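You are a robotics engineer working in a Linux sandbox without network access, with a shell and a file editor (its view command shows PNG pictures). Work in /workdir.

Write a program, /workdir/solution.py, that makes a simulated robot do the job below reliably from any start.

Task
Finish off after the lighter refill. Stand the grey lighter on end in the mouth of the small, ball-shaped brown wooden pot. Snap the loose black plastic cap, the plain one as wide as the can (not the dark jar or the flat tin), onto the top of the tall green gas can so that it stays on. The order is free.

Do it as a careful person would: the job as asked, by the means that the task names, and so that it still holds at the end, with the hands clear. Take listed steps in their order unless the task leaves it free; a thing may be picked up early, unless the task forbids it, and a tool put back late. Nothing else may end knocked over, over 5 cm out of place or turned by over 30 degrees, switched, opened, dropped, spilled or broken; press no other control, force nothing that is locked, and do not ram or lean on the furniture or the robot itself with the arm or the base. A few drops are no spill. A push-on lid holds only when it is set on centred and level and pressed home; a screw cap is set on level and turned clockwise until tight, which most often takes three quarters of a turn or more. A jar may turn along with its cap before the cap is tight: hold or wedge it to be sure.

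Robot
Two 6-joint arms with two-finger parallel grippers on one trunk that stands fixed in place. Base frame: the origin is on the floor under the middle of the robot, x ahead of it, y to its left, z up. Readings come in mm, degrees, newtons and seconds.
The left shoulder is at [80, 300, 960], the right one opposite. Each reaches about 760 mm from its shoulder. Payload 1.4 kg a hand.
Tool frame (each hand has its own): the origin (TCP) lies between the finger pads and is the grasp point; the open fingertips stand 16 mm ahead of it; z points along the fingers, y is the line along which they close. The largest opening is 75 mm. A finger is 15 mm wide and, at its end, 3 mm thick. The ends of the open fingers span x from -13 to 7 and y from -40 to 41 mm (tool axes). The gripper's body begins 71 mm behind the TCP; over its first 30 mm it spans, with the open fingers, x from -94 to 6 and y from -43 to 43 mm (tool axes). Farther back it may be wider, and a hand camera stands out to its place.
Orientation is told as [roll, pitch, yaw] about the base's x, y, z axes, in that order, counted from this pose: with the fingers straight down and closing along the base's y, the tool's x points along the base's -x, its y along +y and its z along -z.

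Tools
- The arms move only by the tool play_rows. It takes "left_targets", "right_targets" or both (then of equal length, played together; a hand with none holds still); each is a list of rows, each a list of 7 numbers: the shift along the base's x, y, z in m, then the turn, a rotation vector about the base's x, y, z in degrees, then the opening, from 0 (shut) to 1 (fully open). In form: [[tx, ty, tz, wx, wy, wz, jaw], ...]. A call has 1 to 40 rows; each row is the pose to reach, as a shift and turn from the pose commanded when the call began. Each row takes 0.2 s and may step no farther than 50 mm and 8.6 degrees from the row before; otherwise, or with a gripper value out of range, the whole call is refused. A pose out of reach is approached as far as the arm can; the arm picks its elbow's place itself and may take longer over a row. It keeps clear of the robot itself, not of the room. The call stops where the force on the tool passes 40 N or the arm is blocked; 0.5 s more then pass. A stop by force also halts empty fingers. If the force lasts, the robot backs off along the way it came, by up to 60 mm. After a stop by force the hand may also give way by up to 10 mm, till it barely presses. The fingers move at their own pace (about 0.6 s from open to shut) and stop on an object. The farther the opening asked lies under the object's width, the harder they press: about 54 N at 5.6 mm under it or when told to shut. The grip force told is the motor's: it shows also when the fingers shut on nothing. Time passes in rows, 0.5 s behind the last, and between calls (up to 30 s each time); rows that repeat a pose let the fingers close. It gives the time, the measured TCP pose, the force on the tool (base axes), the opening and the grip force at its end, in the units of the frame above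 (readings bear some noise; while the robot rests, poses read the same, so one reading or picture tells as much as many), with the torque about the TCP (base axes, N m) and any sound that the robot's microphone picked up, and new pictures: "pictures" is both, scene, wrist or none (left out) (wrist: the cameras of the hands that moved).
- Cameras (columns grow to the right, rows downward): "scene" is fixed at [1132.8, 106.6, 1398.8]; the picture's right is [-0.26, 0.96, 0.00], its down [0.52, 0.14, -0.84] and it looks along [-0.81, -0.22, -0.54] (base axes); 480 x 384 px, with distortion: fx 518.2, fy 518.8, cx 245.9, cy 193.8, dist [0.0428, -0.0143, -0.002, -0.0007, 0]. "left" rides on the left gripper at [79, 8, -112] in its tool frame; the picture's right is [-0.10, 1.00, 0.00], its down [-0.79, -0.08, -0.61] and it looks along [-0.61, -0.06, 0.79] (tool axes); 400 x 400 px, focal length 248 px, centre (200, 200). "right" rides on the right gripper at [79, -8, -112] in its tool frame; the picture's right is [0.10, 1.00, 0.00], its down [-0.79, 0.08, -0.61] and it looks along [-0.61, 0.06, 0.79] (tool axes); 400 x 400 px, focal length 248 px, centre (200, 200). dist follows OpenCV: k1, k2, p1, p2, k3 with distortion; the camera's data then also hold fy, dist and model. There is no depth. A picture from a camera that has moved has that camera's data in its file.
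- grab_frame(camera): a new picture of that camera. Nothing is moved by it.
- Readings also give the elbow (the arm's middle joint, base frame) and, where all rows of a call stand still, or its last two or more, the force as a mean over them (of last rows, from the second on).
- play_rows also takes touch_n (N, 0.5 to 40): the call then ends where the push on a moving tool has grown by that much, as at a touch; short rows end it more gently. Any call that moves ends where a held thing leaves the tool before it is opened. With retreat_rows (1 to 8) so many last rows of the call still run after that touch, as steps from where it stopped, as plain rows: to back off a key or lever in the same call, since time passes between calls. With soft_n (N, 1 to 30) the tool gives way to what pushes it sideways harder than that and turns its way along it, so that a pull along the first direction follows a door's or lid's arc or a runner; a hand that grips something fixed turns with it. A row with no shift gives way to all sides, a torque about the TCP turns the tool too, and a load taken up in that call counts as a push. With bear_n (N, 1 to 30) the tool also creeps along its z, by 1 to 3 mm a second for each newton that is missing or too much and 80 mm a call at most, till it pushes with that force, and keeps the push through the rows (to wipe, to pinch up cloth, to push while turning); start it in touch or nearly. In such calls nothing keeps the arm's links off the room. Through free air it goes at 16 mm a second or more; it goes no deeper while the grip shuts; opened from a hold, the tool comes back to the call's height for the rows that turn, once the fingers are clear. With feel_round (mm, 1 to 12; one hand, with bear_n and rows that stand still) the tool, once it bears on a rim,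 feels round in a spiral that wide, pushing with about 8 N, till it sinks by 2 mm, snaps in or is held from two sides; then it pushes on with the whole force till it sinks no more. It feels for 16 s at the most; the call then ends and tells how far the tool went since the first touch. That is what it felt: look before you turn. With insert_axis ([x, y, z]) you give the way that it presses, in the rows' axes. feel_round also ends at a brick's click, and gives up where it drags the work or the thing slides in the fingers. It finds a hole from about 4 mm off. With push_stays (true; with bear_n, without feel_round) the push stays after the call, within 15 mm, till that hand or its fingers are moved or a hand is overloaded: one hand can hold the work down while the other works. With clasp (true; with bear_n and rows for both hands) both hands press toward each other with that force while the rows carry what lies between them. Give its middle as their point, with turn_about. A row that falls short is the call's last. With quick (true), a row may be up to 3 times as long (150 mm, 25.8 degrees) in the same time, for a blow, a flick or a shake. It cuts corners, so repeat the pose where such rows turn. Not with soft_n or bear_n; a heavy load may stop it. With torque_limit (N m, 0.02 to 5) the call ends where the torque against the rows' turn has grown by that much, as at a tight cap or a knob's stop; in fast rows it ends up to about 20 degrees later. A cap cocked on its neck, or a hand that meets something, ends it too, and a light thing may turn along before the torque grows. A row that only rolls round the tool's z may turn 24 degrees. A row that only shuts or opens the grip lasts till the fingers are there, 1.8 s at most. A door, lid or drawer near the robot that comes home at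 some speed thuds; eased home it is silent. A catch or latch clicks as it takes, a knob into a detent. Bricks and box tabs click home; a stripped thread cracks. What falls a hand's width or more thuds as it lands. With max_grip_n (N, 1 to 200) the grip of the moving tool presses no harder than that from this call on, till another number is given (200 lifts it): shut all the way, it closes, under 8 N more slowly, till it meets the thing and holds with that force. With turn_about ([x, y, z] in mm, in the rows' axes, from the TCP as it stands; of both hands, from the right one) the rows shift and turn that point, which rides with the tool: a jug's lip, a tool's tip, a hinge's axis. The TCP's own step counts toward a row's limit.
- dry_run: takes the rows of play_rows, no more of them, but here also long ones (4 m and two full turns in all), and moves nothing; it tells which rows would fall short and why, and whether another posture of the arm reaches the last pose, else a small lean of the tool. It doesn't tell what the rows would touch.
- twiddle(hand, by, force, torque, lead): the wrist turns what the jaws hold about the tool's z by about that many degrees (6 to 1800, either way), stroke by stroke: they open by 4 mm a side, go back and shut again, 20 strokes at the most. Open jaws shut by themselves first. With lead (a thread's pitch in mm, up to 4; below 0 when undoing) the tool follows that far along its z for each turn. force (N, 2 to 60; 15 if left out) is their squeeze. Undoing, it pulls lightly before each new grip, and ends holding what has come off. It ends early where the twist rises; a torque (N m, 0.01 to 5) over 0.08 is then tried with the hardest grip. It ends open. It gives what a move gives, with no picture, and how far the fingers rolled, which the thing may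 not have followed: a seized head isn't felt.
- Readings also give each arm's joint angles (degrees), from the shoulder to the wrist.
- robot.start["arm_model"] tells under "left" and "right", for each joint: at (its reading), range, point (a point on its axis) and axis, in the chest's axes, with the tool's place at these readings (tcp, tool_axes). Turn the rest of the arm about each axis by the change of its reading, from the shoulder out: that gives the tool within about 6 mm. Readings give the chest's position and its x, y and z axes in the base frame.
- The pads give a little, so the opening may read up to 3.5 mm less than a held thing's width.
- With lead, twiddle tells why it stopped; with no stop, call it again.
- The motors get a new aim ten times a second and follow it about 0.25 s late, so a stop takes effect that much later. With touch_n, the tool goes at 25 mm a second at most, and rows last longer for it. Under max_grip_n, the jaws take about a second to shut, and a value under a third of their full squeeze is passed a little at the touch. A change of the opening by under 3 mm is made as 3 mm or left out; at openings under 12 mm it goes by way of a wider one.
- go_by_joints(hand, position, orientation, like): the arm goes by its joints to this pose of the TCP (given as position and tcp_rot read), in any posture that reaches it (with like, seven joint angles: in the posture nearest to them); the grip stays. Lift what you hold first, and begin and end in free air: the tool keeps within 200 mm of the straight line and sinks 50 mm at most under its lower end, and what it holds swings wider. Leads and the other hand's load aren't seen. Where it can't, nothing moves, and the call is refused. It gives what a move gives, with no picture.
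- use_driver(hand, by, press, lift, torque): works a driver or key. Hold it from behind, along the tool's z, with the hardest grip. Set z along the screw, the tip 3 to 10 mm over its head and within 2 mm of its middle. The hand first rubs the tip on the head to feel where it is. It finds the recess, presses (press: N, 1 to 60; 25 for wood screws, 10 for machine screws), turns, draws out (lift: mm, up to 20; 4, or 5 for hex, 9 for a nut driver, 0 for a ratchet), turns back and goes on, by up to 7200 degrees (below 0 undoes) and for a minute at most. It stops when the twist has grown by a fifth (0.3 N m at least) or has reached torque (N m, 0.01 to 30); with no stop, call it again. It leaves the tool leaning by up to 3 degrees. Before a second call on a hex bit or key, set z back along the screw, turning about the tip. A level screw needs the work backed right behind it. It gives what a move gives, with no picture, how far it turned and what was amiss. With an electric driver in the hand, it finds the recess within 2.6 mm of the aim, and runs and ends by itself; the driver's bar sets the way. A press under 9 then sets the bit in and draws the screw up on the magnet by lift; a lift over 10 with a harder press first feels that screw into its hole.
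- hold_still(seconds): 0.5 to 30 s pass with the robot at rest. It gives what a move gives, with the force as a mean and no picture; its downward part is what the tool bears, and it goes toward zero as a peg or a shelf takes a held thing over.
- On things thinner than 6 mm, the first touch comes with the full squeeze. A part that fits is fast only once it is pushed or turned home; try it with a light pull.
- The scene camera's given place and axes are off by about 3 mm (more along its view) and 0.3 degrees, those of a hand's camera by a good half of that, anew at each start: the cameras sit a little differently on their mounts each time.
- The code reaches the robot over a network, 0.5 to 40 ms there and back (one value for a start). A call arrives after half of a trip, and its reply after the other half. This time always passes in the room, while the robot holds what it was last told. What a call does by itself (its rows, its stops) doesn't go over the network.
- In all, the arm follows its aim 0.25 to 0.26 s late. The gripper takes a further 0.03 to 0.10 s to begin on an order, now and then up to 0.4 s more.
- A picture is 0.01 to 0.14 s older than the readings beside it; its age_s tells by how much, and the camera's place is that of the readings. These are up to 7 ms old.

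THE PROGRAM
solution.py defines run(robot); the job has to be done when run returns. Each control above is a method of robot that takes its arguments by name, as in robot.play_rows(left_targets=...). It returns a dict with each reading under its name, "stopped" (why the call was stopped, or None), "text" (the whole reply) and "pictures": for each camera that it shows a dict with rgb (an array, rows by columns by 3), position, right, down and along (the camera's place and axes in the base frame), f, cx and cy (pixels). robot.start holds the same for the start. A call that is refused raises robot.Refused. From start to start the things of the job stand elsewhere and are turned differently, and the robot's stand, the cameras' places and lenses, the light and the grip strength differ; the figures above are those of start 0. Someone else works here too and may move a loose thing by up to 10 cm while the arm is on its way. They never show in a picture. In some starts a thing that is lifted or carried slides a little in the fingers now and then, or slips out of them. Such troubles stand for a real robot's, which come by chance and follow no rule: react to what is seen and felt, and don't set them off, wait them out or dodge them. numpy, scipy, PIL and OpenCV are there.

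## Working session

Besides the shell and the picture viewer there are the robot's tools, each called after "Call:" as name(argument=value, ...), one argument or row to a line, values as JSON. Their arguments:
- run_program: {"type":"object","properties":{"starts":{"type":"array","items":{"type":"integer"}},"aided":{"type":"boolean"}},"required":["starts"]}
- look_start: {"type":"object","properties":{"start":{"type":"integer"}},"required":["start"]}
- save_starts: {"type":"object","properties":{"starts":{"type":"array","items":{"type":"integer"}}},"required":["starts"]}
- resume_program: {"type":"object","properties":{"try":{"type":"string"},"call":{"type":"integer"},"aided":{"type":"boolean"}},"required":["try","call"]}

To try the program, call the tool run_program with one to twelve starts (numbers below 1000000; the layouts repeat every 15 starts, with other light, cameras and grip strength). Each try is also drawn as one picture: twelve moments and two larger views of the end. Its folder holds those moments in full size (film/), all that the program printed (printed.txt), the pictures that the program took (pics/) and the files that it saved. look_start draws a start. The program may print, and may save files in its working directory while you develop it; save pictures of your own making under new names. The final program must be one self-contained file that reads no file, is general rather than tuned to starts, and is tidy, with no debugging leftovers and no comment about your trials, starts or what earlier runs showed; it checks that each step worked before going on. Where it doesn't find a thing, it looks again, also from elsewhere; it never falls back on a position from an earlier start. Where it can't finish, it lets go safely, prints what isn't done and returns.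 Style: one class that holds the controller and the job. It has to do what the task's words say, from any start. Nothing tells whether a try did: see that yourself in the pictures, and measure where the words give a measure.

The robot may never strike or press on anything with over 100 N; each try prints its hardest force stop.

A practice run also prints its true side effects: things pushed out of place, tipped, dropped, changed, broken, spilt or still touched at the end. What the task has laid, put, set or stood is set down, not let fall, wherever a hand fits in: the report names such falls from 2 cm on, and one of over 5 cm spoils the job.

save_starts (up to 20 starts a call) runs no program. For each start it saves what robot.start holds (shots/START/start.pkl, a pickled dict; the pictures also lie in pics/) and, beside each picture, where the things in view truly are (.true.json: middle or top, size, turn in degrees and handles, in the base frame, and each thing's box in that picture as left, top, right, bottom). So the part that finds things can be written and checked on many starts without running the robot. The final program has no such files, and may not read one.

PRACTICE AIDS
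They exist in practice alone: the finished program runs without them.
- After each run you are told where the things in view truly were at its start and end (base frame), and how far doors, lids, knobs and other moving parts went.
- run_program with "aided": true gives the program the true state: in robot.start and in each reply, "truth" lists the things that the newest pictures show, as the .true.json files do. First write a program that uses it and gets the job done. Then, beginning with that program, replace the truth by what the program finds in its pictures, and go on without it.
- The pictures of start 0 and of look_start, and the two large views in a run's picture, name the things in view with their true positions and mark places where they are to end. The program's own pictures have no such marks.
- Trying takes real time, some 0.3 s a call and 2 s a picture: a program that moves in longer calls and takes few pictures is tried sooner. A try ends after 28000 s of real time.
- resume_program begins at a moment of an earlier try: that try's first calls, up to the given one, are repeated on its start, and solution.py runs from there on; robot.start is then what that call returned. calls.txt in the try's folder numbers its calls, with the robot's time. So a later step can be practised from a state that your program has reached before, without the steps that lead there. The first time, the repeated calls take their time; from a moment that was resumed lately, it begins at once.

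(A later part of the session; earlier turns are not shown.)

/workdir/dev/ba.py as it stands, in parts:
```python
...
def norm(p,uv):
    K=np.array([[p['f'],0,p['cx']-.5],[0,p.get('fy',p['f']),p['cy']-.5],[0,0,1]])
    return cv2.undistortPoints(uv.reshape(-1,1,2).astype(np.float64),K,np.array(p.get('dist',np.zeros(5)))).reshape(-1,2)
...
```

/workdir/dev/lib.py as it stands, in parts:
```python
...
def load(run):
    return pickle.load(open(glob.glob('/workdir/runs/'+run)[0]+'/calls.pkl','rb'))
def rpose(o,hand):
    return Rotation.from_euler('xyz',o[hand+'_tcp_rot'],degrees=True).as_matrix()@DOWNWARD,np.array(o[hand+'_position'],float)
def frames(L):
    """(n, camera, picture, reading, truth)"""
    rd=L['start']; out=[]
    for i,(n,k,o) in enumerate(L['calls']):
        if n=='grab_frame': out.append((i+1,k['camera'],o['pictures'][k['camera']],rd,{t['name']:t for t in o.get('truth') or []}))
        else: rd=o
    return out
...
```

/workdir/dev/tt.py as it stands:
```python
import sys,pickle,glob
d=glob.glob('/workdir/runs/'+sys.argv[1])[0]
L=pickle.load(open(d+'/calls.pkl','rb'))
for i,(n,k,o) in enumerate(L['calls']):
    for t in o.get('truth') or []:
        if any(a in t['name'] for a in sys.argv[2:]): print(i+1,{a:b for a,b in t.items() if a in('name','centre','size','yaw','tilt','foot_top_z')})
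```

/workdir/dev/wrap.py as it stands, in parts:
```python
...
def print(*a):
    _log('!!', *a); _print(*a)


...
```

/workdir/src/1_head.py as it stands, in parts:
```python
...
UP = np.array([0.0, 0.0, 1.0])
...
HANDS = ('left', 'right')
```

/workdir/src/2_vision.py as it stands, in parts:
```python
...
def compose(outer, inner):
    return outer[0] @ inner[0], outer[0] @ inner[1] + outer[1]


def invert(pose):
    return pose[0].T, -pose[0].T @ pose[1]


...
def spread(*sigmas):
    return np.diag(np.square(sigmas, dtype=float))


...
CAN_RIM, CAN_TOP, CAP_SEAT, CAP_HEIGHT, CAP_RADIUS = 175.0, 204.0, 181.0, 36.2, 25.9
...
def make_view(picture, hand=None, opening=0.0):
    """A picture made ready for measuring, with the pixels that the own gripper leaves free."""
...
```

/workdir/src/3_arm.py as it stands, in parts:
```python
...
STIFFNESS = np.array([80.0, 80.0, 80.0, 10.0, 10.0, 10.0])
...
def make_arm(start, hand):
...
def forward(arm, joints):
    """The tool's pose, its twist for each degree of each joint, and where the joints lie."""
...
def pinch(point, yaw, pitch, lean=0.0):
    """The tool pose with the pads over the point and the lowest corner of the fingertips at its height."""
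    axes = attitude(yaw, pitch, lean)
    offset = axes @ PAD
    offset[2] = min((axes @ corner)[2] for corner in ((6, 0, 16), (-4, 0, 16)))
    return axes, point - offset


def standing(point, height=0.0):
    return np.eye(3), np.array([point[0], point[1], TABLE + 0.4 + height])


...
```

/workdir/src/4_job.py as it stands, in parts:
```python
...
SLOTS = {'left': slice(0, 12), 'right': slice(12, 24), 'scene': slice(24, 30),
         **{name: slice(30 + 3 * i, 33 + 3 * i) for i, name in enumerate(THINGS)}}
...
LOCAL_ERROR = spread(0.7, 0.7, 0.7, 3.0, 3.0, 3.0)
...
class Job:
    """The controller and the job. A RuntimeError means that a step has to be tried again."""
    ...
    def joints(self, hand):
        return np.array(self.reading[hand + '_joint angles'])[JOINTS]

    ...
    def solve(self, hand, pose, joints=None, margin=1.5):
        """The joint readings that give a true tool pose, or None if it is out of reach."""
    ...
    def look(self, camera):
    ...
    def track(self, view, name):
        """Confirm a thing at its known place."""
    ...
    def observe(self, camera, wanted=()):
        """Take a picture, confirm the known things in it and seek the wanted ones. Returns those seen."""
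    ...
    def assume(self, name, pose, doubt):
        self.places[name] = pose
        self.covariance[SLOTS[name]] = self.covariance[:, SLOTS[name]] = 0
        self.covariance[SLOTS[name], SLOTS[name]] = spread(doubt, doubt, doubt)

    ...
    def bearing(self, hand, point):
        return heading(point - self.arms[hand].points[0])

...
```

View /workdir/start0/pics/000_scene.png

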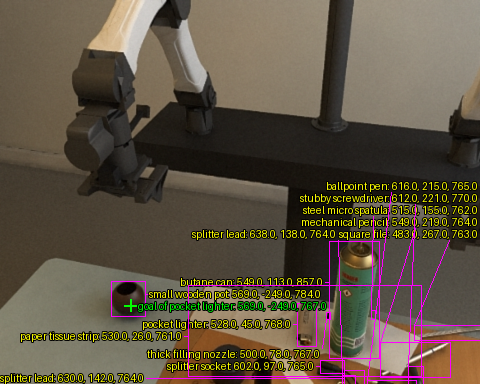

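```bash
cd /workdir && python3 dev/sh.py 016_start15 4 1.0 1-12 && head -30 runs/016_start15/log.txt | cut -c1-220; diff <(cat src/*.py dev/wrap.py) solution.py | head -60
```

```text
   [1 scene] search can ok merit 0.86 m 0.86 sh 1.00 sur 0.6 tw [-26.5, 13.5, 4.6] at [554.8, 117.9, 862.4] err [5.8, 4.9] true [549.0, 113.0, 857.0] tilt 0
   [1 scene] search pot ok merit 0.86 m 0.86 sh 1.00 sur 0.6 tw [-0.3, -1.0, -11.2] at [572.9, -245.0, 785.0] err [3.9, 4.0] true [569.0, -249.0, 784.0] tilt 0
   [1 scene] search cap ok merit 0.98 m 0.98 sh 0.71 sur 0.1 tw [6.6, -0.7, -0.4] at [655.4, -45.9, 778.5]
   [1 scene] search torch NO merit 0.61 m 0.61 sh 0.53 sur 0.4 tw [-5.5, 5.0, 5.4]
== overlook ['right']
#2 t=5.0 play_rows right n=16  [399.1, -58.6, 998.9] [-0.1, -12.7, 25.3] w 74.9 F [-4.7, -4.5, -3.5]   | miss [-1.0, 1.0, -0.8]
   [3 right] track can ok merit 0.66 m 0.91 sh 0.33 sur 1.0 tw [14.3, 20.3, 24.0] at [552.8, 119.4, 862.4] err [3.8, 6.4] true [549.0, 113.0, 857.0] tilt 0
   [3 right] track cap ok merit 0.73 m 0.73 sh 0.52 sur 1.0 tw [-5.2, -2.6, -1.9] at [653.4, -43.9, 778.5]
   [3 right] track pot ok merit 0.96 m 0.96 sh 0.77 sur 1.3 tw [1.9, -1.3, -6.9] at [567.5, -244.9, 785.0] err [-1.5, 4.1] true [569.0, -249.0, 784.0] tilt 0
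== overlook ['right']
#4 t=7.1 play_rows right n=4  [466.8, 7.6, 1048.1] [1.4, -30.9, 28.8] w 74.9 F [-7.4, -5.7, -6.4]   | miss [22.7, 15.6, 9.8]
   [5 right] track can NO merit 0.37 m 0.40 sh 0.85 sur 3.9 tw [3.5, -7.0, 25.4] at [548.9, 119.7, 862.4] err [-0.1, 6.7] true [549.0, 113.0, 857.0] tilt 0
   [5 right] track cap NO merit 0.09 m 0.15 sh 1.00 sur 2.7 tw [3.9, 12.4, 7.2] at [650.9, -44.8, 778.5]
   [5 right] search can ok merit 0.79 m 0.79 sh 0.80 sur 3.2 tw [5.6, 3.0, 22.8] at [583.5, 150.7, 862.4] err [34.5, 37.7] true [549.0, 113.0, 857.0] tilt 0
== overlook ['right']
#6 t=10.2 play_rows right n=10  [412.0, -207.0, 999.4] [-0.3, -9.9, 15.0] w 74.9 F [5.9, 1.9, 2.1]   | miss [-23.2, -15.0, -10.5]
   [7 right] track can NO merit 0.23 m 0.97 sh 0.32 sur 4.7 tw [-22.8, -22.6, -23.2] at [583.5, 150.7, 862.4] err [34.5, 37.7] true [549.0, 113.0, 857.0] tilt 0
   [7 right] track cap ok merit 0.99 m 0.99 sh 1.00 sur 1.4 tw [-2.2, -9.2, -2.7] at [651.2, -45.4, 778.5]
   [7 right] track pot ok merit 0.99 m 0.99 sh 0.42 sur 0.8 tw [2.1, -1.5, -1.6] at [567.2, -245.9, 785.0] err [-1.8, 3.1] true [569.0, -249.0, 784.0] tilt 0
   [7 right] search can ok merit 0.72 m 0.78 sh 0.38 sur 0.8 tw [-15.0, -30.6, -0.9] at [520.7, 66.0, 862.4] err [-28.3, -47.0] true [549.0, 113.0, 857.0] tilt 0
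== overlook ['right']
#8 t=12.4 play_rows right n=4  [433.9, -255.0, 1000.5] [-0.4, -15.7, -0.1] w 74.9 F [0.3, 0.7, -1.1]   | miss [-2.6, -6.7, -3.9]
   [9 right] track cap ok merit 0.56 m 0.56 sh 0.42 sur 1.3 tw [2.3, -3.5, -2.8] at [648.9, -45.6, 778.5]
   [9 right] track pot ok merit 0.88 m 0.88 sh 1.00 sur 0.9 tw [2.5, -0.9, -2.3] at [565.2, -246.3, 785.0] err [-3.8, 2.7] true [569.0, -249.0, 784.0] tilt 0
   [9 right] search can NO merit 0.45 m 0.65 sh 0.32 sur 0.8 tw [30.7, 30.5, 0.8] at [519.1, 66.0, 862.4] err [-29.9, -47.0] true [549.0, 113.0, 857.0] tilt 0
== park ['right']
#10 t=14.3 play_rows right n=3  [387.7, -304.4, 1000.9] [-1.1, -9.7, -1.1] w 74.9 F [8.5, 1.2, 4.1]   | miss [-1.3, -3.7, -0.0]
== overlook ['left']
#11 t=17.3 play_rows left n=12  [389.3, 169.8, 1031.0] [0.1, -16.0, -24.9] w 74.9 F [5.0, -2.5, 1.4]   | miss [-1.0, -0.6, 0.3]
   [12 left] track can ok merit 0.79 m 0.79 sh 1.00 sur 3.3 tw [32.1, 33.3, 6.4] at [521.8, 69.8, 862.4] err [-27.2, -43.2] true [549.0, 113.0, 857.0] tilt 0
289a290,295
>     if name == 'lighter' and abs(eye[0]) > 0.45:
>         face = np.array([[5 * np.sign(eye[0]), y, z] for y in np.linspace(-9, 9, 9) for z in (-3, -1, 1, 3)])
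>         head, foot = (shade(view, view.light, pose, face + z * UP) for z in (74, 7))
>         if min(len(head), len(foot)) > 20:
>             busy = np.log(head).std() / (np.log(foot).std() + 0.03)
>             merit *= np.interp(busy, (0.7, 1.6), (0.5, 1))
293,306c299
< def end_for_end(pose):
<     """The lighter's pose with its body in the same place and its head at the other end."""
<     return pose[0] * [1, -1, -1], on_axis(pose, LIGHTER_BODY)
< 
< 
< def headness(view, pose):
<     """The lighter's head has a black lever on one side and a bright shield on the other: how lopsided it looks."""
<     top = np.sign((view.camera[1] - pose[1]) @ pose[0][:, 0])
<     face = np.array([[3 * top, y, z] for z in (71, 73, 75, 77) for y in np.linspace(-10, 10, 10)])
<     light = np.log(shade(view, view.light, pose, face))
<     return abs(light.reshape(4, 10) - light.reshape(4, 10)[:, ::-1]).mean() if len(light) == len(face) else 0.0
< 
< 
< def locate(view, name, guesses, window, expect, judge=lambda pose: 1.0):
---
> def locate(view, name, guesses, window, expect):
308,315d300
<     def rated(pose):
<         prior = expect(pose)
<         fit = fit_outline(view, view.shapes[name], pose, prior.pose, prior.covariance)
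<         fit.prior = prior
<         fit.merit = fit.match * looks_right(view, name, fit.pose) * np.interp(fit.shown, (0.15, 0.4), (0, 1))
<         fit.merit *= np.interp(fit.surprise, (3.5, 7), (1, 0.4)) * judge(fit.pose)
<         return fit
< 
326c311
<         if len(fits) < max(12, len(guesses) // 100) and sum(np.linalg.norm(pose[1] - place) < 25 for place in tried) < 4:
---
>         if len(fits) < 12 and sum(np.linalg.norm(pose[1] - place) < 25 for place in tried) < 4:
328,331c313,318
<             fits.append(rated(pose))
<     if name == 'lighter' and len(guesses) > 100:
<         for fit in sorted(fits, key=lambda fit: -fit.match)[:8]:
<             fits += [rated((pose[0], on_axis(pose, z))) for pose in (fit.pose, end_for_end(fit.pose)) for z in (-8, 0, 8)]
---
>             prior = expect(pose)
>             fit = fit_outline(view, view.shapes[name], pose, prior.pose, prior.covariance)
>             fit.prior = prior
>             fit.merit = fit.match * looks_right(view, name, fit.pose) * np.interp(fit.shown, (0.15, 0.4), (0, 1))
>             fit.merit *= np.interp(fit.surprise, (3.5, 7), (1, 0.4))
>             fits.append(fit)
1215a1203,1212
> 
> def _run(s):
>     s.observe('scene', ['can', 'pot', 'cap', 'torch'])
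>     for v in [(400,-60,1000,25,13),(440,-20,1030,30,20),(430,-200,1000,15,12),(430,-250,1000,0,12)]:
>         s.overlook('right', v, ['can'])
>     s.park('right')
>     for v in [(390,170,1030,-25,16),(420,40,1030,-30,20)]:
>         s.overlook('left', v, ['can'])
>     s.observe('scene')
> Dev.run=_run
```

View /workdir/v/a.png

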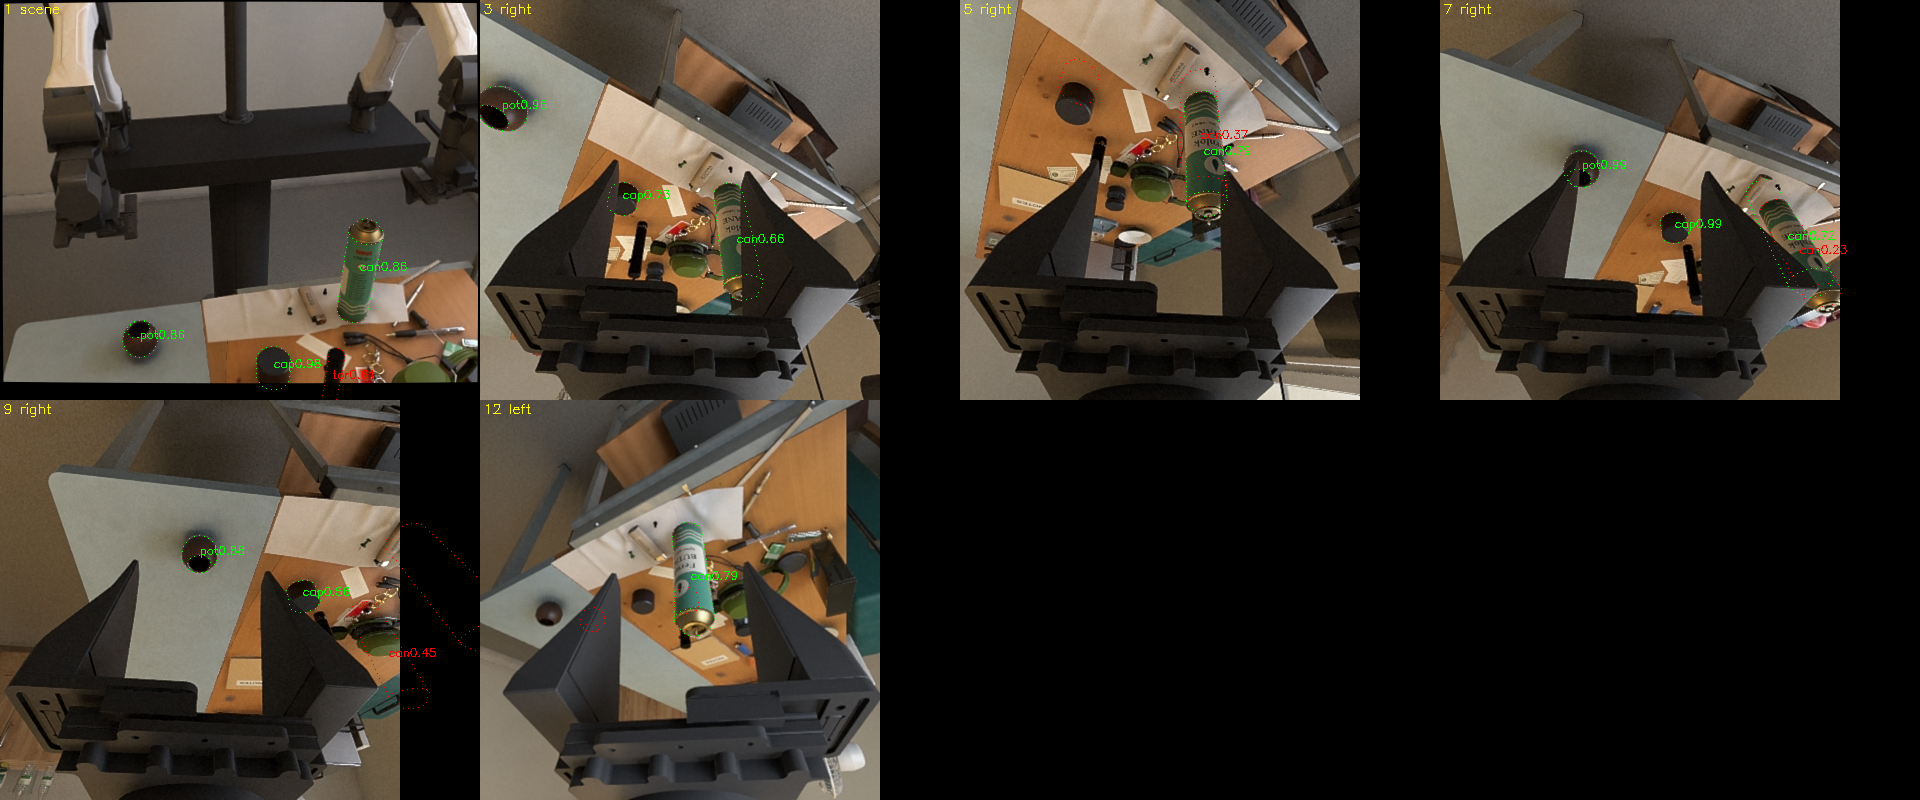

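```bash
cd /workdir/dev && cat > q1.py <<'E'
from lib import *
for r in ('016_start15','016_start17'):
  L=load(r)
  for i in (1,3,5):
    n,k,o=L['calls'][i]
    print(r,i+1,o['text'][:700].replace('\n',' | '))
  for m in L['moves'][:3]: print(m[1],m[2],m[3])
print(make_arm(L['start'],'right').limits)
for n,cam,p,rd,tr in frames(load('016_start15'))[1:4]: print(n,p['position'],p.get('age_s'),compose(invert(rpose(rd,cam)),make_view(p).camera)[1])
E
python3 q1.py; grep -h "miss" ../runs/016_*/log.txt | awk -F'miss' '{print $2}' | tr -d '\n' | cut -c1-1500
```

```text
016_start15 2 t: 5.0 | left_position: [397.6, 302.2, 885.1] | left_tcp_rot: [0.4, -0.2, -0.1] | left_force: [-0.4, 0.1, 0.1] | left_wrist_torque: [-0.01, -0.01, -0.03] | left_grip_width: 74.9 | left_grip_force: 0.0 | left_joint angles: [-0.2, 26.6, 0.0, 93.3, 59.8, 90.4, -0.3] | left_elbow: [198.0, 299.9, 1195.9] | right_position: [399.1, -58.6, 998.9] | right_tcp_rot: [-0.1, -12.7, 25.3] | right_force: [-4.7, -4.5, -3.5] | right_wrist_torque: [0.1, -0.01, 0.03] | right_grip_width: 74.9 | right_grip_force: 0.0 | right_joint angles: [35.3, 32.4, 0.0, 57.5, 77.6, 92.3, 9.8] | right_elbow: [192.1, -207.1, 1183.1] | right joints allow a turn about the tool's z of: [110.0, -130.0] | chest position: [-0.1, 0.2, 960.0] | chest axes: [[1.0, 0.0, 0.0]
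016_start15 4 t: 7.1 | left_position: [397.7, 302.2, 885.1] | left_tcp_rot: [0.4, -0.2, -0.1] | left_force: [-0.1, 0.4, 0.4] | left_wrist_torque: [0.01, 0.0, -0.02] | left_grip_width: 74.9 | left_grip_force: 0.0 | left_joint angles: [-0.2, 26.6, 0.0, 93.3, 59.8, 90.4, -0.3] | left_elbow: [198.0, 299.9, 1195.9] | right_position: [466.8, 7.6, 1048.1] | right_tcp_rot: [1.4, -30.9, 28.8] | right_force: [-7.4, -5.7, -6.4] | right_wrist_torque: [0.59, -0.7, -0.05] | right_grip_width: 74.9 | right_grip_force: 0.1 | right_joint angles: [37.4, 46.7, 0.0, 24.5, 78.0, 93.0, 7.5] | right_elbow: [228.0, -170.9, 1141.2] | right joints allow a turn about the tool's z of: [110.0, -130.0] | chest position: [-0.1, 0.2, 960.0] | chest axes: [[1.0, 0.0, 0.0], [0
016_start15 6 t: 10.2 | left_position: [397.7, 302.2, 885.1] | left_tcp_rot: [0.4, -0.2, -0.1] | left_force: [-0.2, 0.2, 0.0] | left_wrist_torque: [0.0, 0.02, 0.0] | left_grip_width: 74.9 | left_grip_force: 0.1 | left_joint angles: [-0.2, 26.6, 0.0, 93.3, 59.8, 90.4, -0.3] | left_elbow: [198.0, 299.9, 1195.9] | right_position: [412.0, -207.0, 999.4] | right_tcp_rot: [-0.3, -9.9, 15.0] | right_force: [5.9, 1.9, 2.1] | right_wrist_torque: [-0.03, -0.01, -0.04] | right_grip_width: 74.9 | right_grip_force: 0.0 | right_joint angles: [14.9, 21.5, 0.0, 73.6, 75.0, 90.3, -0.1] | right_elbow: [173.1, -269.9, 1206.0] | right joints allow a turn about the tool's z of: [120.0, -120.0] | chest position: [-0.1, 0.2, 960.0] | chest axes: [[1.0, 0.0, 0.0], [
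[ 0.3 26.8 93.4 59.5 90.3 -0.3] [35.09 32.14 57.75 77.31 92.26  9.83] [35.3 32.4 57.5 77.6 92.3  9.8]
[35.3 32.4 57.5 77.6 92.3  9.8] [37.48 46.1  25.97 83.91 92.71  7.37] [37.4 46.7 24.5 78.  93.   7.5]
[37.4 46.7 24.5 78.  93.   7.5] [15.92 20.96 72.3  69.79 90.06  1.09] [14.9 21.5 73.6 75.  90.3 -0.1]
016_start17 2 t: 5.0 | left_position: [302.2, 297.8, 889.9] | left_tcp_rot: [-0.4, 0.9, -0.6] | left_force: [-0.2, -0.7, -0.2] | left_wrist_torque: [-0.01, -0.02, -0.01] | left_grip_width: 74.9 | left_grip_force: 0.1 | left_joint angles: [0.3, 7.6, 0.0, 117.6, 55.7, 89.6, -0.3] | left_elbow: [115.0, 299.9, 1221.9] | right_position: [398.9, -59.5, 999.3] | right_tcp_rot: [-0.2, -12.5, 25.4] | right_force: [-5.3, -3.2, -2.7] | right_wrist_torque: [0.05, 0.02, 0.01] | right_grip_width: 74.9 | right_grip_force: 0.1 | right_joint angles: [35.3, 32.5, 0.0, 57.4, 77.8, 92.3, 9.6] | right_elbow: [192.1, -206.9, 1183.3] | right joints allow a turn about the tool's z of: [110.0, -130.0] | chest position: [-0.0, 0.0, 959.9] | chest axes: [[1.0, 0.0, 0.0
 [-1.0, 1.0, -0.8] [22.7, 15.6, 9.8] [-23.2, -15.0, -10.5] [-2.6, -6.7, -3.9] [-1.3, -3.7, -0.0] [-1.0, -0.6, 0.3] [-2.0, -0.2, -0.4] [-1.3, 0.5, -1.5] [-1.2, 0.2, -1.3] [-2.0, -0.3, -3.6] [0.7, 0.1, 2.7] [0.2, -0.4, 2.4] [-0.3, -0.6, 1.7] [-1.8, 0.5, 1.0] [0.9, 0.2, -1.3] [-1.3, -0.2, -1.4] [-2.0, 1.4, -1.4] [-2.2, 0.7, -1.3] [-4.1, 1.1, -3.2] [-0.2, -1.3, -1.1]Traceback (most recent call last):
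  File "/workdir/dev/q1.py", line 5, in <module>
    n,k,o=L['calls'][i]
          ~~~~~~~~~~^^^
IndexError: list index out of range
```

```bash
cd /workdir/dev && cat > q1.py <<'E'
from lib import *
print(make_arm(load('016_start15')['start'],'right').limits)
rows=[]
for d in sorted(glob.glob('/workdir/runs/01*/calls.pkl')):
  L=pickle.load(open(d,'rb'))
  for n,k,o in L['calls']:
    if n=='play_rows':
      for h in HANDS:
        if h+'_targets' in k:
          j=o[h+'_joint angles']
          if j[4]>72: print(d.split('/')[-2],h,j,o[h+'_wrist_torque'],o['stopped'])
L=load('016_start15')
print(L['calls'][3][2]['text'][700:])
E
python3 q1.py; grep -c . ../runs/016_*/log.txt; tail -3 ../runs/016_start17/log.txt | cut -c1-200; ls ../runs/016_start15/film
```

```text
[[-148.  -88.    2.  -88.    2. -118.]
 [ 173.  118.  175.   88.  178.  118.]]
012_start4 right [27.3, 38.9, 0.0, 42.9, 78.3, 90.7, 2.2] [0.06, 0.03, 0.0] None
012_start4 right [0.4, 16.5, 0.0, 80.0, 78.5, 91.6, 0.2] [0.08, -0.03, 0.02] None
013_start4 right [27.2, 39.2, 0.0, 42.2, 78.8, 90.5, 2.0] [0.08, -0.01, -0.01] None
013_start4 right [6.1, 35.5, 0.0, 54.9, 85.7, 90.8, 6.2] [0.08, -0.01, -0.01] None
013_start4 right [6.0, 35.6, 0.0, 54.7, 85.9, 90.8, 6.3] [0.02, -0.02, 0.0] None
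013_start4 right [-1.3, 18.4, 0.0, 85.8, 75.5, 93.7, -3.9] [-0.01, -0.02, -0.02] None
014_start4 right [27.2, 39.0, 0.0, 42.6, 78.5, 90.7, 2.0] [0.05, -0.03, -0.02] None
014_start4 right [0.8, 16.2, 0.0, 80.0, 78.7, 91.9, 0.1] [0.01, -0.03, -0.05] None
014_start4 left [16.5, 12.5, 0.0, 76.0, 73.6, 87.3, -8.1] [0.02, -0.04, 0.01] None
014_start4 left [23.1, 40.0, 0.0, 42.7, 74.6, 89.2, 2.1] [-0.04, 0.09, 0.0] None
014_start4 left [22.8, 38.9, 0.0, 44.8, 73.6, 89.3, 2.1] [-0.05, -0.07, -0.01] None
014_start4 left [23.1, 37.9, 0.0, 45.8, 72.7, 88.9, 2.1] [0.01, -0.08, 0.03] None
014_start4 left [-0.9, 15.7, 0.0, 81.1, 77.3, 89.0, 1.2] [-0.05, -0.03, 0.02] None
014_start4 right [0.6, 17.0, 0.0, 79.5, 78.4, 91.5, 0.0] [-0.05, 0.01, 0.03] None
015_start4 right [27.3, 39.4, 0.0, 41.9, 78.9, 90.7, 2.0] [0.04, 0.08, 0.03] None
015_start4 right [0.5, 15.9, 0.0, 80.5, 78.4, 91.6, 0.0] [0.0, -0.02, -0.05] None
015_start4 left [16.4, 12.5, 0.0, 76.2, 73.3, 87.3, -8.0] [0.01, -0.04, 0.0] None
015_start4 left [23.1, 39.1, 0.0, 44.7, 73.5, 89.2, 2.1] [-0.01, -0.03, -0.02] None
015_start4 left [-0.4, 16.7, 0.0, 80.0, 78.2, 88.9, 1.5] [-0.01, -0.04, 0.03] None
015_start4 right [27.6, 39.9, 0.0, 40.6, 79.5, 92.2, 1.6] [0.05, -0.07, -0.03] None
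015_start4 right [8.1, 22.8, 0.0, 71.6, 73.9, 93.3, 7.1] [0.02, -0.05, 0.02] None
015_start4 right [37.5, 40.9, 0.0, 35.2, 79.8, 94.8, 5.5] [0.07, -0.06, 0.01] None
015_start4 right [8.3, 22.4, 0.0, 72.2, 74.0, 93.1, 7.1] [-0.01, 0.08, 0.01] None
015_start4 right [8.3, 22.5, 0.0, 72.2, 74.0, 93.1, 7.1] [0.03, -0.01, 0.0] None
015_start4 right [0.0, 15.8, 0.0, 81.2, 77.6, 91.2, 0.2] [-0.01, -0.04, -0.01] None
016_start15 right [35.3, 32.4, 0.0, 57.5, 77.6, 92.3, 9.8] [0.1, -0.01, 0.03] None
016_start15 right [37.4, 46.7, 0.0, 24.5, 78.0, 93.0, 7.5] [0.59, -0.7, -0.05] None
016_start15 right [14.9, 21.5, 0.0, 73.6, 75.0, 90.3, -0.1] [-0.03, -0.01, -0.04] None
016_start15 right [-0.3, 13.1, 0.0, 84.2, 73.0, 91.2, 0.8] [-0.04, 0.03, -0.07] None
016_start15 left [21.6, 14.2, 0.0, 76.3, 73.6, 89.2, -3.2] [0.0, 0.05, 0.12] None
016_start15 left [33.1, 34.4, 0.0, 47.5, 77.5, 92.8, 8.9] [-0.06, -0.04, -0.07] None
016_start17 right [35.3, 32.5, 0.0, 57.4, 77.8, 92.3, 9.6] [0.05, 0.02, 0.01] None
016_start18 right [35.2, 32.3, 0.0, 57.7, 77.5, 92.2, 9.9] [0.0, -0.02, 0.03] None
016_start18 right [37.0, 47.4, 0.0, 27.3, 84.6, 91.9, 3.8] [0.06, -0.02, 0.01] None
016_start18 right [15.6, 24.0, 0.0, 69.9, 72.8, 89.6, -1.8] [0.01, 0.07, 0.05] None
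016_start18 right [7.7, 21.8, 0.0, 72.7, 72.9, 90.8, 5.6] [-0.01, 0.03, -0.02] None
016_start18 right [0.1, 16.3, 0.0, 80.7, 77.7, 89.4, -1.6] [-0.07, -0.02, -0.04] None
016_start18 left [21.6, 13.9, 0.0, 76.5, 73.6, 89.3, -3.3] [-0.03, -0.05, 0.05] None
016_start18 left [35.9, 33.6, 0.0, 47.9, 76.7, 92.1, 5.2] [0.04, -0.01, -0.05] None
016_start20 right [35.1, 31.9, 0.0, 58.4, 77.2, 92.0, 9.5] [0.04, -0.01, 0.02] None
016_start25 right [35.4, 32.3, 0.0, 57.8, 77.5, 92.3, 10.0] [0.09, -0.03, 0.08] None
016_start28 right [35.3, 32.0, 0.0, 58.2, 77.3, 92.2, 10.0] [0.11, -0.01, 0.09] None
016_start29 right [35.5, 31.6, 0.0, 59.3, 76.7, 92.2, 9.9] [0.02, 0.05, 0.05] None
016_start31 right [34.9, 32.0, 0.0, 58.2, 77.2, 92.1, 9.6] [0.05, 0.03, 0.05] None
.0, 1.0, 0.0], [0.0, 0.0, 1.0]]
../runs/016_start15/log.txt:38
../runs/016_start17/log.txt:25
../runs/016_start18/log.txt:38
../runs/016_start20/log.txt:26
../runs/016_start25/log.txt:26
../runs/016_start28/log.txt:29
../runs/016_start29/log.txt:26
../runs/016_start31/log.txt:27
    raise RuntimeError(f'the {hand} arm finds no free way')
RuntimeError: the right arm finds no free way

00_0s.png
01_0s.png
02_0s.png
03_7s.png
04_7s.png
05_12s.png
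06_12s.png
07_20s.png
08_20s.png
09_20s.png
10_20s.png
11_20s.png
```

```bash
cd /workdir/dev && cat > rp.py <<'E'
"""offline replay helper"""
from lib import *
class Rep:
    Refused=ValueError
    def __init__(s,L): s.start=L['start']; s.pic=None
    def grab_frame(s,camera): return {'pictures':{camera:s.pic}}
def age(j,hand,rd):
    start=j.joints(hand); j.reading=rd
    kept=np.exp(-np.linalg.norm(j.joints(hand)-start)/60); local=slice(SLOTS[hand].start+6,SLOTS[hand].stop)
    j.state[local]*=kept; j.covariance[local]*=kept; j.covariance[:,local]*=kept; j.covariance[local,local]+=(1.02-kept**2)*LOCAL_ERROR
E
cat > q2.py <<'E'
from rp import *
for run,skip in (('016_start15',[5]),('016_start18',[]),('016_start28',[]),('016_start31',[]),('016_start20',[]),('016_start25',[]),('016_start29',[]),('016_start17',[])):
  L=load(run); R=Rep(L); j=Job(R)
  for n,cam,p,rd,tr in frames(L):
    if n in skip: continue
    for h in HANDS:
        r0=j.reading; age(j,h,rd); j.reading=r0
    j.reading=rd; R.pic=p
    seen=j.observe(cam,['can','pot','cap'] if n==1 else [])
  print(run,'R',j.state[12:18],np.sqrt(j.covariance.diagonal()[12:18]),'L',j.state[0:6])
E
python3 q2.py; python3 -c "
import cv2
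a=cv2.imread('/workdir/runs/016_start15/film/04_7s.png'); print(a.shape); cv2.imwrite('/workdir/v/a.png',a)"
```

```text
016_start15 R [-0.48  1.22 -1.16  4.47 -0.42 -0.45] [0.58 1.19 1.93 1.35 0.7  0.84] L [-0.28 -0.96  0.97  1.08  1.07  1.18]
016_start18 R [ 0.05 -0.27  0.08  0.81  0.72  1.85] [0.55 0.97 1.61 1.13 0.62 0.75] L [-0.01  0.3   0.32  1.45  0.43 -0.2 ]
016_start28 R [-0.08 -0.57 -0.3   2.09  1.29 -0.44] [0.95 1.69 2.54 2.11 1.28 2.06] L [0. 0. 0. 0. 0. 0.]
016_start31 R [-0.39  0.06  0.32  0.6   1.27  0.21] [0.96 1.63 2.57 2.23 1.39 2.36] L [0. 0. 0. 0. 0. 0.]
016_start20 R [-0.26  0.37 -0.4  -0.35  0.4  -1.16] [0.81 1.46 2.51 1.88 0.92 1.24] L [0. 0. 0. 0. 0. 0.]
016_start25 R [ 0.24 -1.13 -0.22  2.37  0.52  0.31] [0.97 1.65 2.5  1.89 1.28 1.93] L [0. 0. 0. 0. 0. 0.]
016_start29 R [ 0.82 -0.94  1.51 -1.52  0.71  1.53] [0.75 1.38 2.17 1.44 0.83 1.06] L [0. 0. 0. 0. 0. 0.]
016_start17 R [-0.71 -1.17  1.55 -1.15 -3.2   1.33] [0.78 1.39 2.31 1.64 0.86 1.12] L [0. 0. 0. 0. 0. 0.]
(400, 640, 3)
```

View /workdir/v/a.png

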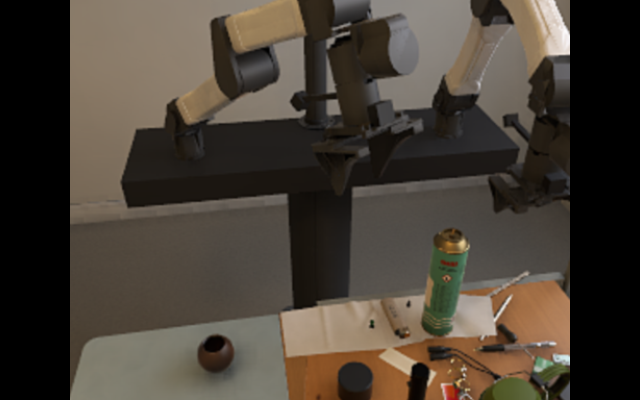

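```bash
cd /workdir/dev && cat > q1.py <<'E'
from lib import *
for n,cam,p,rd,tr in frames(load('016_start15'))[1:5]:
    t=compose(invert(rpose(rd,cam)),make_view(p).camera)
    print(n,p['position'],p.get('age_s'),t[1],t[0][:,2])
L=load('016_start15')
print(np.array(L['calls'][3][1]['right_targets']))
print(L['calls'][3][2]['text'][650:])
E
python3 q1.py; cat ../runs/016_start15/calls.txt | head; python3 - <<'E'
import json,glob
for f in sorted(glob.glob('/workdir/shots/0/pics/*true.json')):
    for t in json.load(open(f)) if isinstance(json.load(open(f)),list) else json.load(open(f)).get('things',[]):
        if 'lamp' in t['name']: print(t)
E
```

```text
3 [ 311.1 -109.3 1090.1] 0.025 [  78.7    -8.42 -111.21] [-0.61  0.06  0.79]
5 [ 362.7  -62.5 1102.8] 0.032 [  79.16   -8.56 -111.37] [-0.61  0.06  0.79]
7 [ 320.6 -239.8 1095.6] 0.038 [  78.79   -8.61 -111.36] [-0.61  0.06  0.79]
9 [ 328.2 -262.3 1086.5] 0.018 [  78.47   -8.26 -111.34] [-0.61  0.06  0.79]
[[ 0.01  0.01  0.01  1.14 -2.3   1.59  1.  ]
 [ 0.02  0.03  0.02  2.63 -4.75  2.68  1.  ]
 [ 0.03  0.04  0.03  4.11 -7.2   3.77  1.  ]
 [ 0.04  0.05  0.04  5.59 -9.66  4.86  1.  ]]
-0.1, 0.2, 960.0]
chest axes: [[1.0, 0.0, 0.0], [0.0, 1.0, 0.0], [0.0, 0.0, 1.0]]
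1 0.0 s grab_frame
2 5.0 s play_rows
3 5.0 s grab_frame
4 7.1 s play_rows
5 7.2 s grab_frame
6 10.2 s play_rows
7 10.2 s grab_frame
8 12.4 s play_rows
9 12.5 s grab_frame
10 14.3 s play_rows
```

View /workdir/runs/016_start15/film.png

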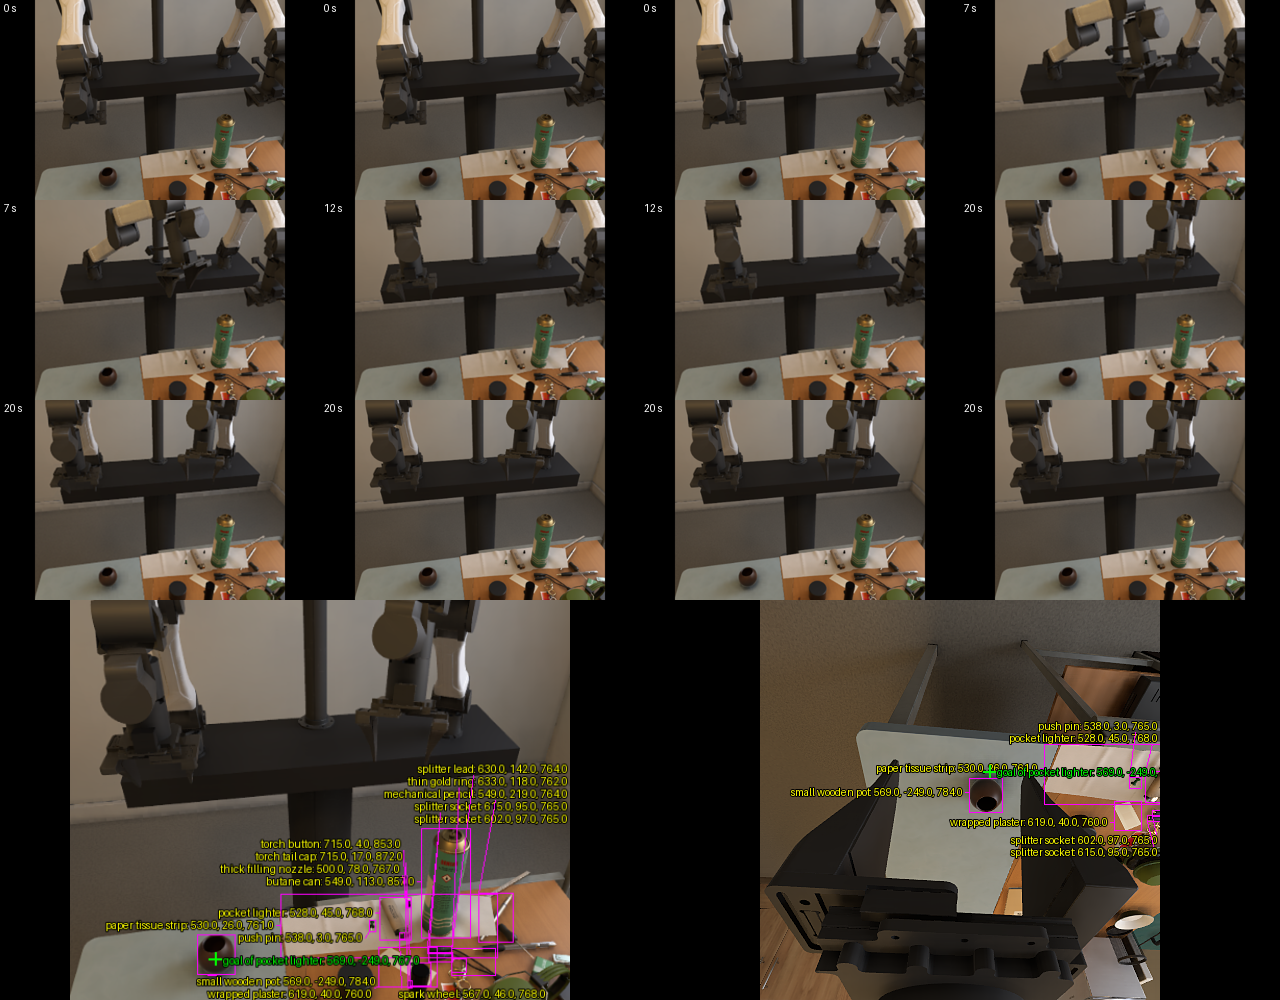

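```bash
cd /workdir/dev && python3 tt.py 016_start15 lamp | head -3; python3 tt.py 015_start4 lamp | head -2;  python3 tt.py 010_start0 lamp | head -2; cat > q1.py <<'E'
from lib import *
names={}
for d in sorted(glob.glob('/workdir/runs/01*_start*/calls.pkl')):
  L=pickle.load(open(d,'rb'))
  for n,k,o in L['calls']:
    for t in o.get('truth') or []:
      if 'centre' in t and 'size' in t and t['centre'][2]+t['size'][2]/2>850: names.setdefault(t['name'],(d.split('/')[-2],t['centre'],t['size'],t.get('yaw')))
for k,v in names.items(): print(k,v)
E
python3 q1.py
```

```text
butane can ('012_start4', [499.0, 113.0, 857.0], [53.0, 53.0, 192.0], -75.0)
torch tail cap ('012_start4', [665.0, 17.0, 872.0], [24.0, 24.0, 16.0], -90.0)
pocket torch ('012_start4', [665.0, 17.0, 812.0], [23.0, 23.0, 104.0], -90.0)
can cap ('012_start4', [443.0, 64.0, 983.0], [54.0, 54.0, 36.0], 19.0)
pocket lighter ('015_start4', [387.0, -302.0, 980.0], [25.0, 14.0, 81.0], -86.0)Traceback (most recent call last):
  File "/workdir/dev/tt.py", line 3, in <module>
    L=pickle.load(open(d+'/calls.pkl','rb'))
                  ~~~~^^^^^^^^^^^^^^^^^^^^^
FileNotFoundError: [Errno 2] No such file or directory: '/workdir/runs/010_start0/calls.pkl'
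```

```bash
cd /workdir/dev && cat > q2.py <<'E'
from rp import *
L=load('016_start15')
for n,cam,p,rd,tr in frames(L)[1:5]:
    R=Rep(L); j=Job(R); j.reading=rd; R.pic=p
    j.covariance[12:18,12:18]*=0; j.covariance[18:24,18:24]=spread(4,4,4,12,12,12)
    for k,v in dict(can=(549,113),cap=(650,-50),torch=(715,17),pot=(569,-249)).items(): j.assume(k,standing(v),.5)
    view=j.look(cam); s=[]
    for it in range(2):
      for name in ('cap','pot','can','torch'):
        if name not in s and j.track(view,name): s.append(name)
    print(n,s,j.state[18:24],np.sqrt(j.covariance.diagonal()[18:24]), np.linalg.solve(forward(j.arms[cam],j.joints(cam))[1],j.state[18:24]))
E
python3 q2.py
```

```text
3 ['cap', 'pot', 'can', 'torch'] [ -2.96   4.38  -0.06  -0.31 -12.07  -4.71] [0.47 0.45 0.4  1.79 3.59 2.13] [-1.36  4.36 -5.98  6.86 -0.39 -1.25]
5 ['cap', 'can'] [ -4.71   7.07   1.48  -8.02 -25.84 -34.49] [0.48 0.56 0.51 2.87 3.08 2.3 ] [-2.29 -2.39 10.46  0.26 -2.41 -2.96]
7 ['cap', 'pot', 'torch'] [-0.92  4.94  0.28 -3.56 -4.54 -2.85] [0.91 1.   0.46 5.09 4.13 5.44] [-0.69  4.04 -4.92  5.88 -0.54 -0.89]
9 ['pot'] [ 0.49  4.56 -0.28 -8.25 -1.42 -3.41] [1.6  1.21 3.35 5.89 7.72 5.48] [-0.54  2.49 -2.95  4.93 -1.08  0.03]
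```

```bash
cd /workdir/dev && cat > q2.py <<'E'
from rp import *
for run in ('016_start15','016_start18'):
  L=load(run); j=Job(Rep(L)); i=0
  for n,k,o in L['calls']:
    if n!='play_rows': continue
    h,j0,tg,j1,_,_=L['moves'][i]; i+=1
    j.reading=o; Jc=forward(j.arms[h],j.joints(h))[1]
    tau=Jc[:3].T@np.array(o[h+'_wrist_torque'])+np.degrees(Jc[3:]).T@np.array(o[h+'_force'])/1000
    print(run,h,o['t'],j1,'err',j1-tg,'ext tau/kp deg',np.degrees(tau/STIFFNESS))
E
python3 q2.py
```

```text
016_start15 right 5.0 [35.3 32.4 57.5 77.6 92.3  9.8] err [ 0.21  0.26 -0.25  0.29  0.04 -0.03] ext tau/kp deg [-0.26  0.76  1.44  8.82  0.46 -0.58]
016_start15 right 7.1 [37.4 46.7 24.5 78.  93.   7.5] err [-0.08  0.6  -1.47 -5.91  0.29  0.13] ext tau/kp deg [-0.07  1.    1.33 10.14 -0.05  0.28]
016_start15 right 10.2 [14.9 21.5 73.6 75.  90.3 -0.1] err [-1.02  0.54  1.3   5.21  0.24 -1.19] ext tau/kp deg [ 0.06 -0.34 -1.29 -8.65 -0.08  0.27]
016_start15 right 12.4 [ 7.1 18.6 77.5 68.4 92.3  6.9] err [-0.89  0.35  0.3   0.59 -0.1  -0.93] ext tau/kp deg [ 0.19  0.31  0.18 -0.21 -0.58  0.04]
016_start15 right 14.3 [-0.3 13.1 84.2 73.  91.2  0.8] err [-0.56 -0.05  0.07  0.22  0.29  0.5 ] ext tau/kp deg [  0.26  -0.63  -2.02 -11.65  -0.85   0.68]
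016_start15 left 17.3 [21.6 14.2 76.3 73.6 89.2 -3.2] err [ 0.19  0.02 -0.11  0.26  0.13  0.16] ext tau/kp deg [ 0.04 -0.02 -0.98 -7.68 -0.37  0.73]
016_start15 left 19.9 [33.1 34.4 47.5 77.5 92.8  8.9] err [ 0.17 -0.09  0.19  0.23 -0.14 -0.62] ext tau/kp deg [-0.2   1.24  2.18 14.92  0.4  -0.91]
016_start18 right 5.1 [35.2 32.3 57.7 77.5 92.2  9.9] err [ 0.07  0.16  0.05  0.19 -0.12  0.04] ext tau/kp deg [-0.12  0.35  1.02  7.51  0.5  -0.54]
016_start18 right 7.2 [37.  47.4 27.3 84.6 91.9  3.8] err [ 0.1  -1.66  4.02 -1.9   0.05  0.29] ext tau/kp deg [ 0.19  0.49  0.84  7.46 -0.74  0.07]
016_start18 right 10.0 [15.6 24.  69.9 72.8 89.6 -1.8] err [ 0.05 -0.52  0.15 -0.36  0.06 -0.28] ext tau/kp deg [-0.11 -0.3  -1.06 -7.1   0.28 -0.41]
016_start18 right 12.1 [ 7.7 21.8 72.7 72.9 90.8  5.6] err [-0.   -0.12 -0.38  0.26  0.08 -0.25] ext tau/kp deg [  0.29  -0.78  -2.09 -12.84  -1.1    0.64]
016_start18 right 14.0 [ 0.1 16.3 80.7 77.7 89.4 -1.6] err [-0.17 -0.07 -0.29  0.31 -0.11 -0.  ] ext tau/kp deg [-0.03 -0.4  -1.14 -6.51  0.42  0.16]
016_start18 left 17.0 [21.6 13.9 76.5 73.6 89.3 -3.3] err [ 0.13 -0.32  0.16  0.23  0.21  0.01] ext tau/kp deg [-0.27  0.19  0.26  0.77  0.89  0.07]
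016_start18 left 19.8 [35.9 33.6 47.9 76.7 92.1  5.2] err [ 0.01  0.01  0.3  -0.33  0.23 -0.2 ] ext tau/kp deg [ 0.1  -0.68 -1.03 -6.51 -0.05 -0.2 ]
```

```bash
cd /workdir/dev && cat > q3.py <<'E'
from lib import *
class R: start=pickle.load(open('/workdir/shots/4/start.pkl','rb'))
j=Job(R)
for can in ((499,63),(499,113),(499,163),(549,113),(549,163)):
  can=np.array([*can,760.]); cap=can+[101,-163,0]; lig=can+[-21,-68,0]
  print('can',can[:2])
  for h in HANDS:
    o=[]
    for p in (24,32,40,46,52):
      r=[]
      for pt,z in ((cap,12),(can,CAP_SEAT+12),(can,CAP_SEAT+42)):
        q=j.solve(h,pinch(pt+z*UP,j.bearing(h,pt),p))
        r.append('  -  ' if q is None else f'{q[2]:2.0f}/{q[3]:2.0f}')
      o.append(f'{p}: '+' '.join(r))
    print(' ',h[0],' | '.join(o))
  o=[]
  for p in (0,15,30,42,48):
    q=j.solve('right',pinch(lig+3*UP,5,p)); o.append(f'{p}:'+('-' if q is None else str(q[2:].round().astype(int))))
  print('   lighter',*o)
E
python3 q3.py
```

```text
can [499.  63.]
  l 24:   -   53/63 40/72 | 32:   -   71/46 63/53 | 40:   -   86/31 80/38 | 46: 39/20 96/20 90/27 | 52: 56/ 4 104/ 9 99/16
  r 24: 42/45   -     -   | 32: 65/25 25/66   -   | 40: 80/ 7 58/41 49/49 | 46: 89/-5 72/28 65/35 | 52: 97/-17 83/15 77/22
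   lighter 0:- 15:[58 48 98 29] 30:[ 84  21 106  30] 42:[100   1 113  28] 48:[106 -10 117  27]
can [499. 113.]
  l 24:   -   64/59 54/67 | 32:   -   79/44 72/51 | 40: 43/26 93/29 86/36 | 46: 60/10 102/19 96/25 | 52: 71/-4 110/ 8 105/15
  r 24:   -     -     -   | 32: 54/30   -     -   | 40: 72/11 35/51   -   | 46: 82/-1 57/34 47/42 | 52: 90/-14 70/20 64/27
   lighter 0:- 15:[32 62 98 34] 30:[ 70  30 108  34] 42:[ 87   9 116  32] 48:[ 94  -2 120  31]
can [499. 163.]
  l 24:   -   71/56 62/63 | 32: 35/39 85/42 78/49 | 40: 61/17 98/28 91/35 | 46: 73/ 3 106/18 100/25 | 52: 82/-9 114/ 7 109/14
  r 24:   -     -     -   | 32: 36/39   -     -   | 40: 61/17   -     -   | 46: 73/ 3 27/47   -   | 52: 82/-9 53/27 43/35
   lighter 0:- 15:- 30:[ 49  41 109  38] 42:[ 71  18 118  36] 48:[ 79   8 122  34]
can [549. 113.]
  l 24:   -   34/71   -   | 32:   -   61/50 51/58 | 40:   -   78/34 71/41 | 46: 14/33 88/22 82/29 | 52: 46/ 9 98/11 92/17
  r 24:   -     -     -   | 32:   -     -     -   | 40: 46/24   -     -   | 46: 61/ 9 23/49   -   | 52: 72/-4 51/28 42/36
   lighter 0:- 15:- 30:[ 49  39 106  30] 42:[ 73  14 113  29] 48:[ 81   3 117  27]
can [549. 163.]
  l 24:   -   47/65 31/76 | 32:   -   68/47 59/55 | 40: 14/40 83/32 77/39 | 46: 48/16 93/21 87/27 | 52: 61/ 1 102/10 97/16
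  r 24:   -     -     -   | 32:   -     -     -   | 40: 14/41   -     -   | 46: 48/16   -     -   | 52: 62/ 1   -     -  
   lighter 0:- 15:- 30:- 42:[ 54  25 116  32] 48:[ 65  13 119  31]
```

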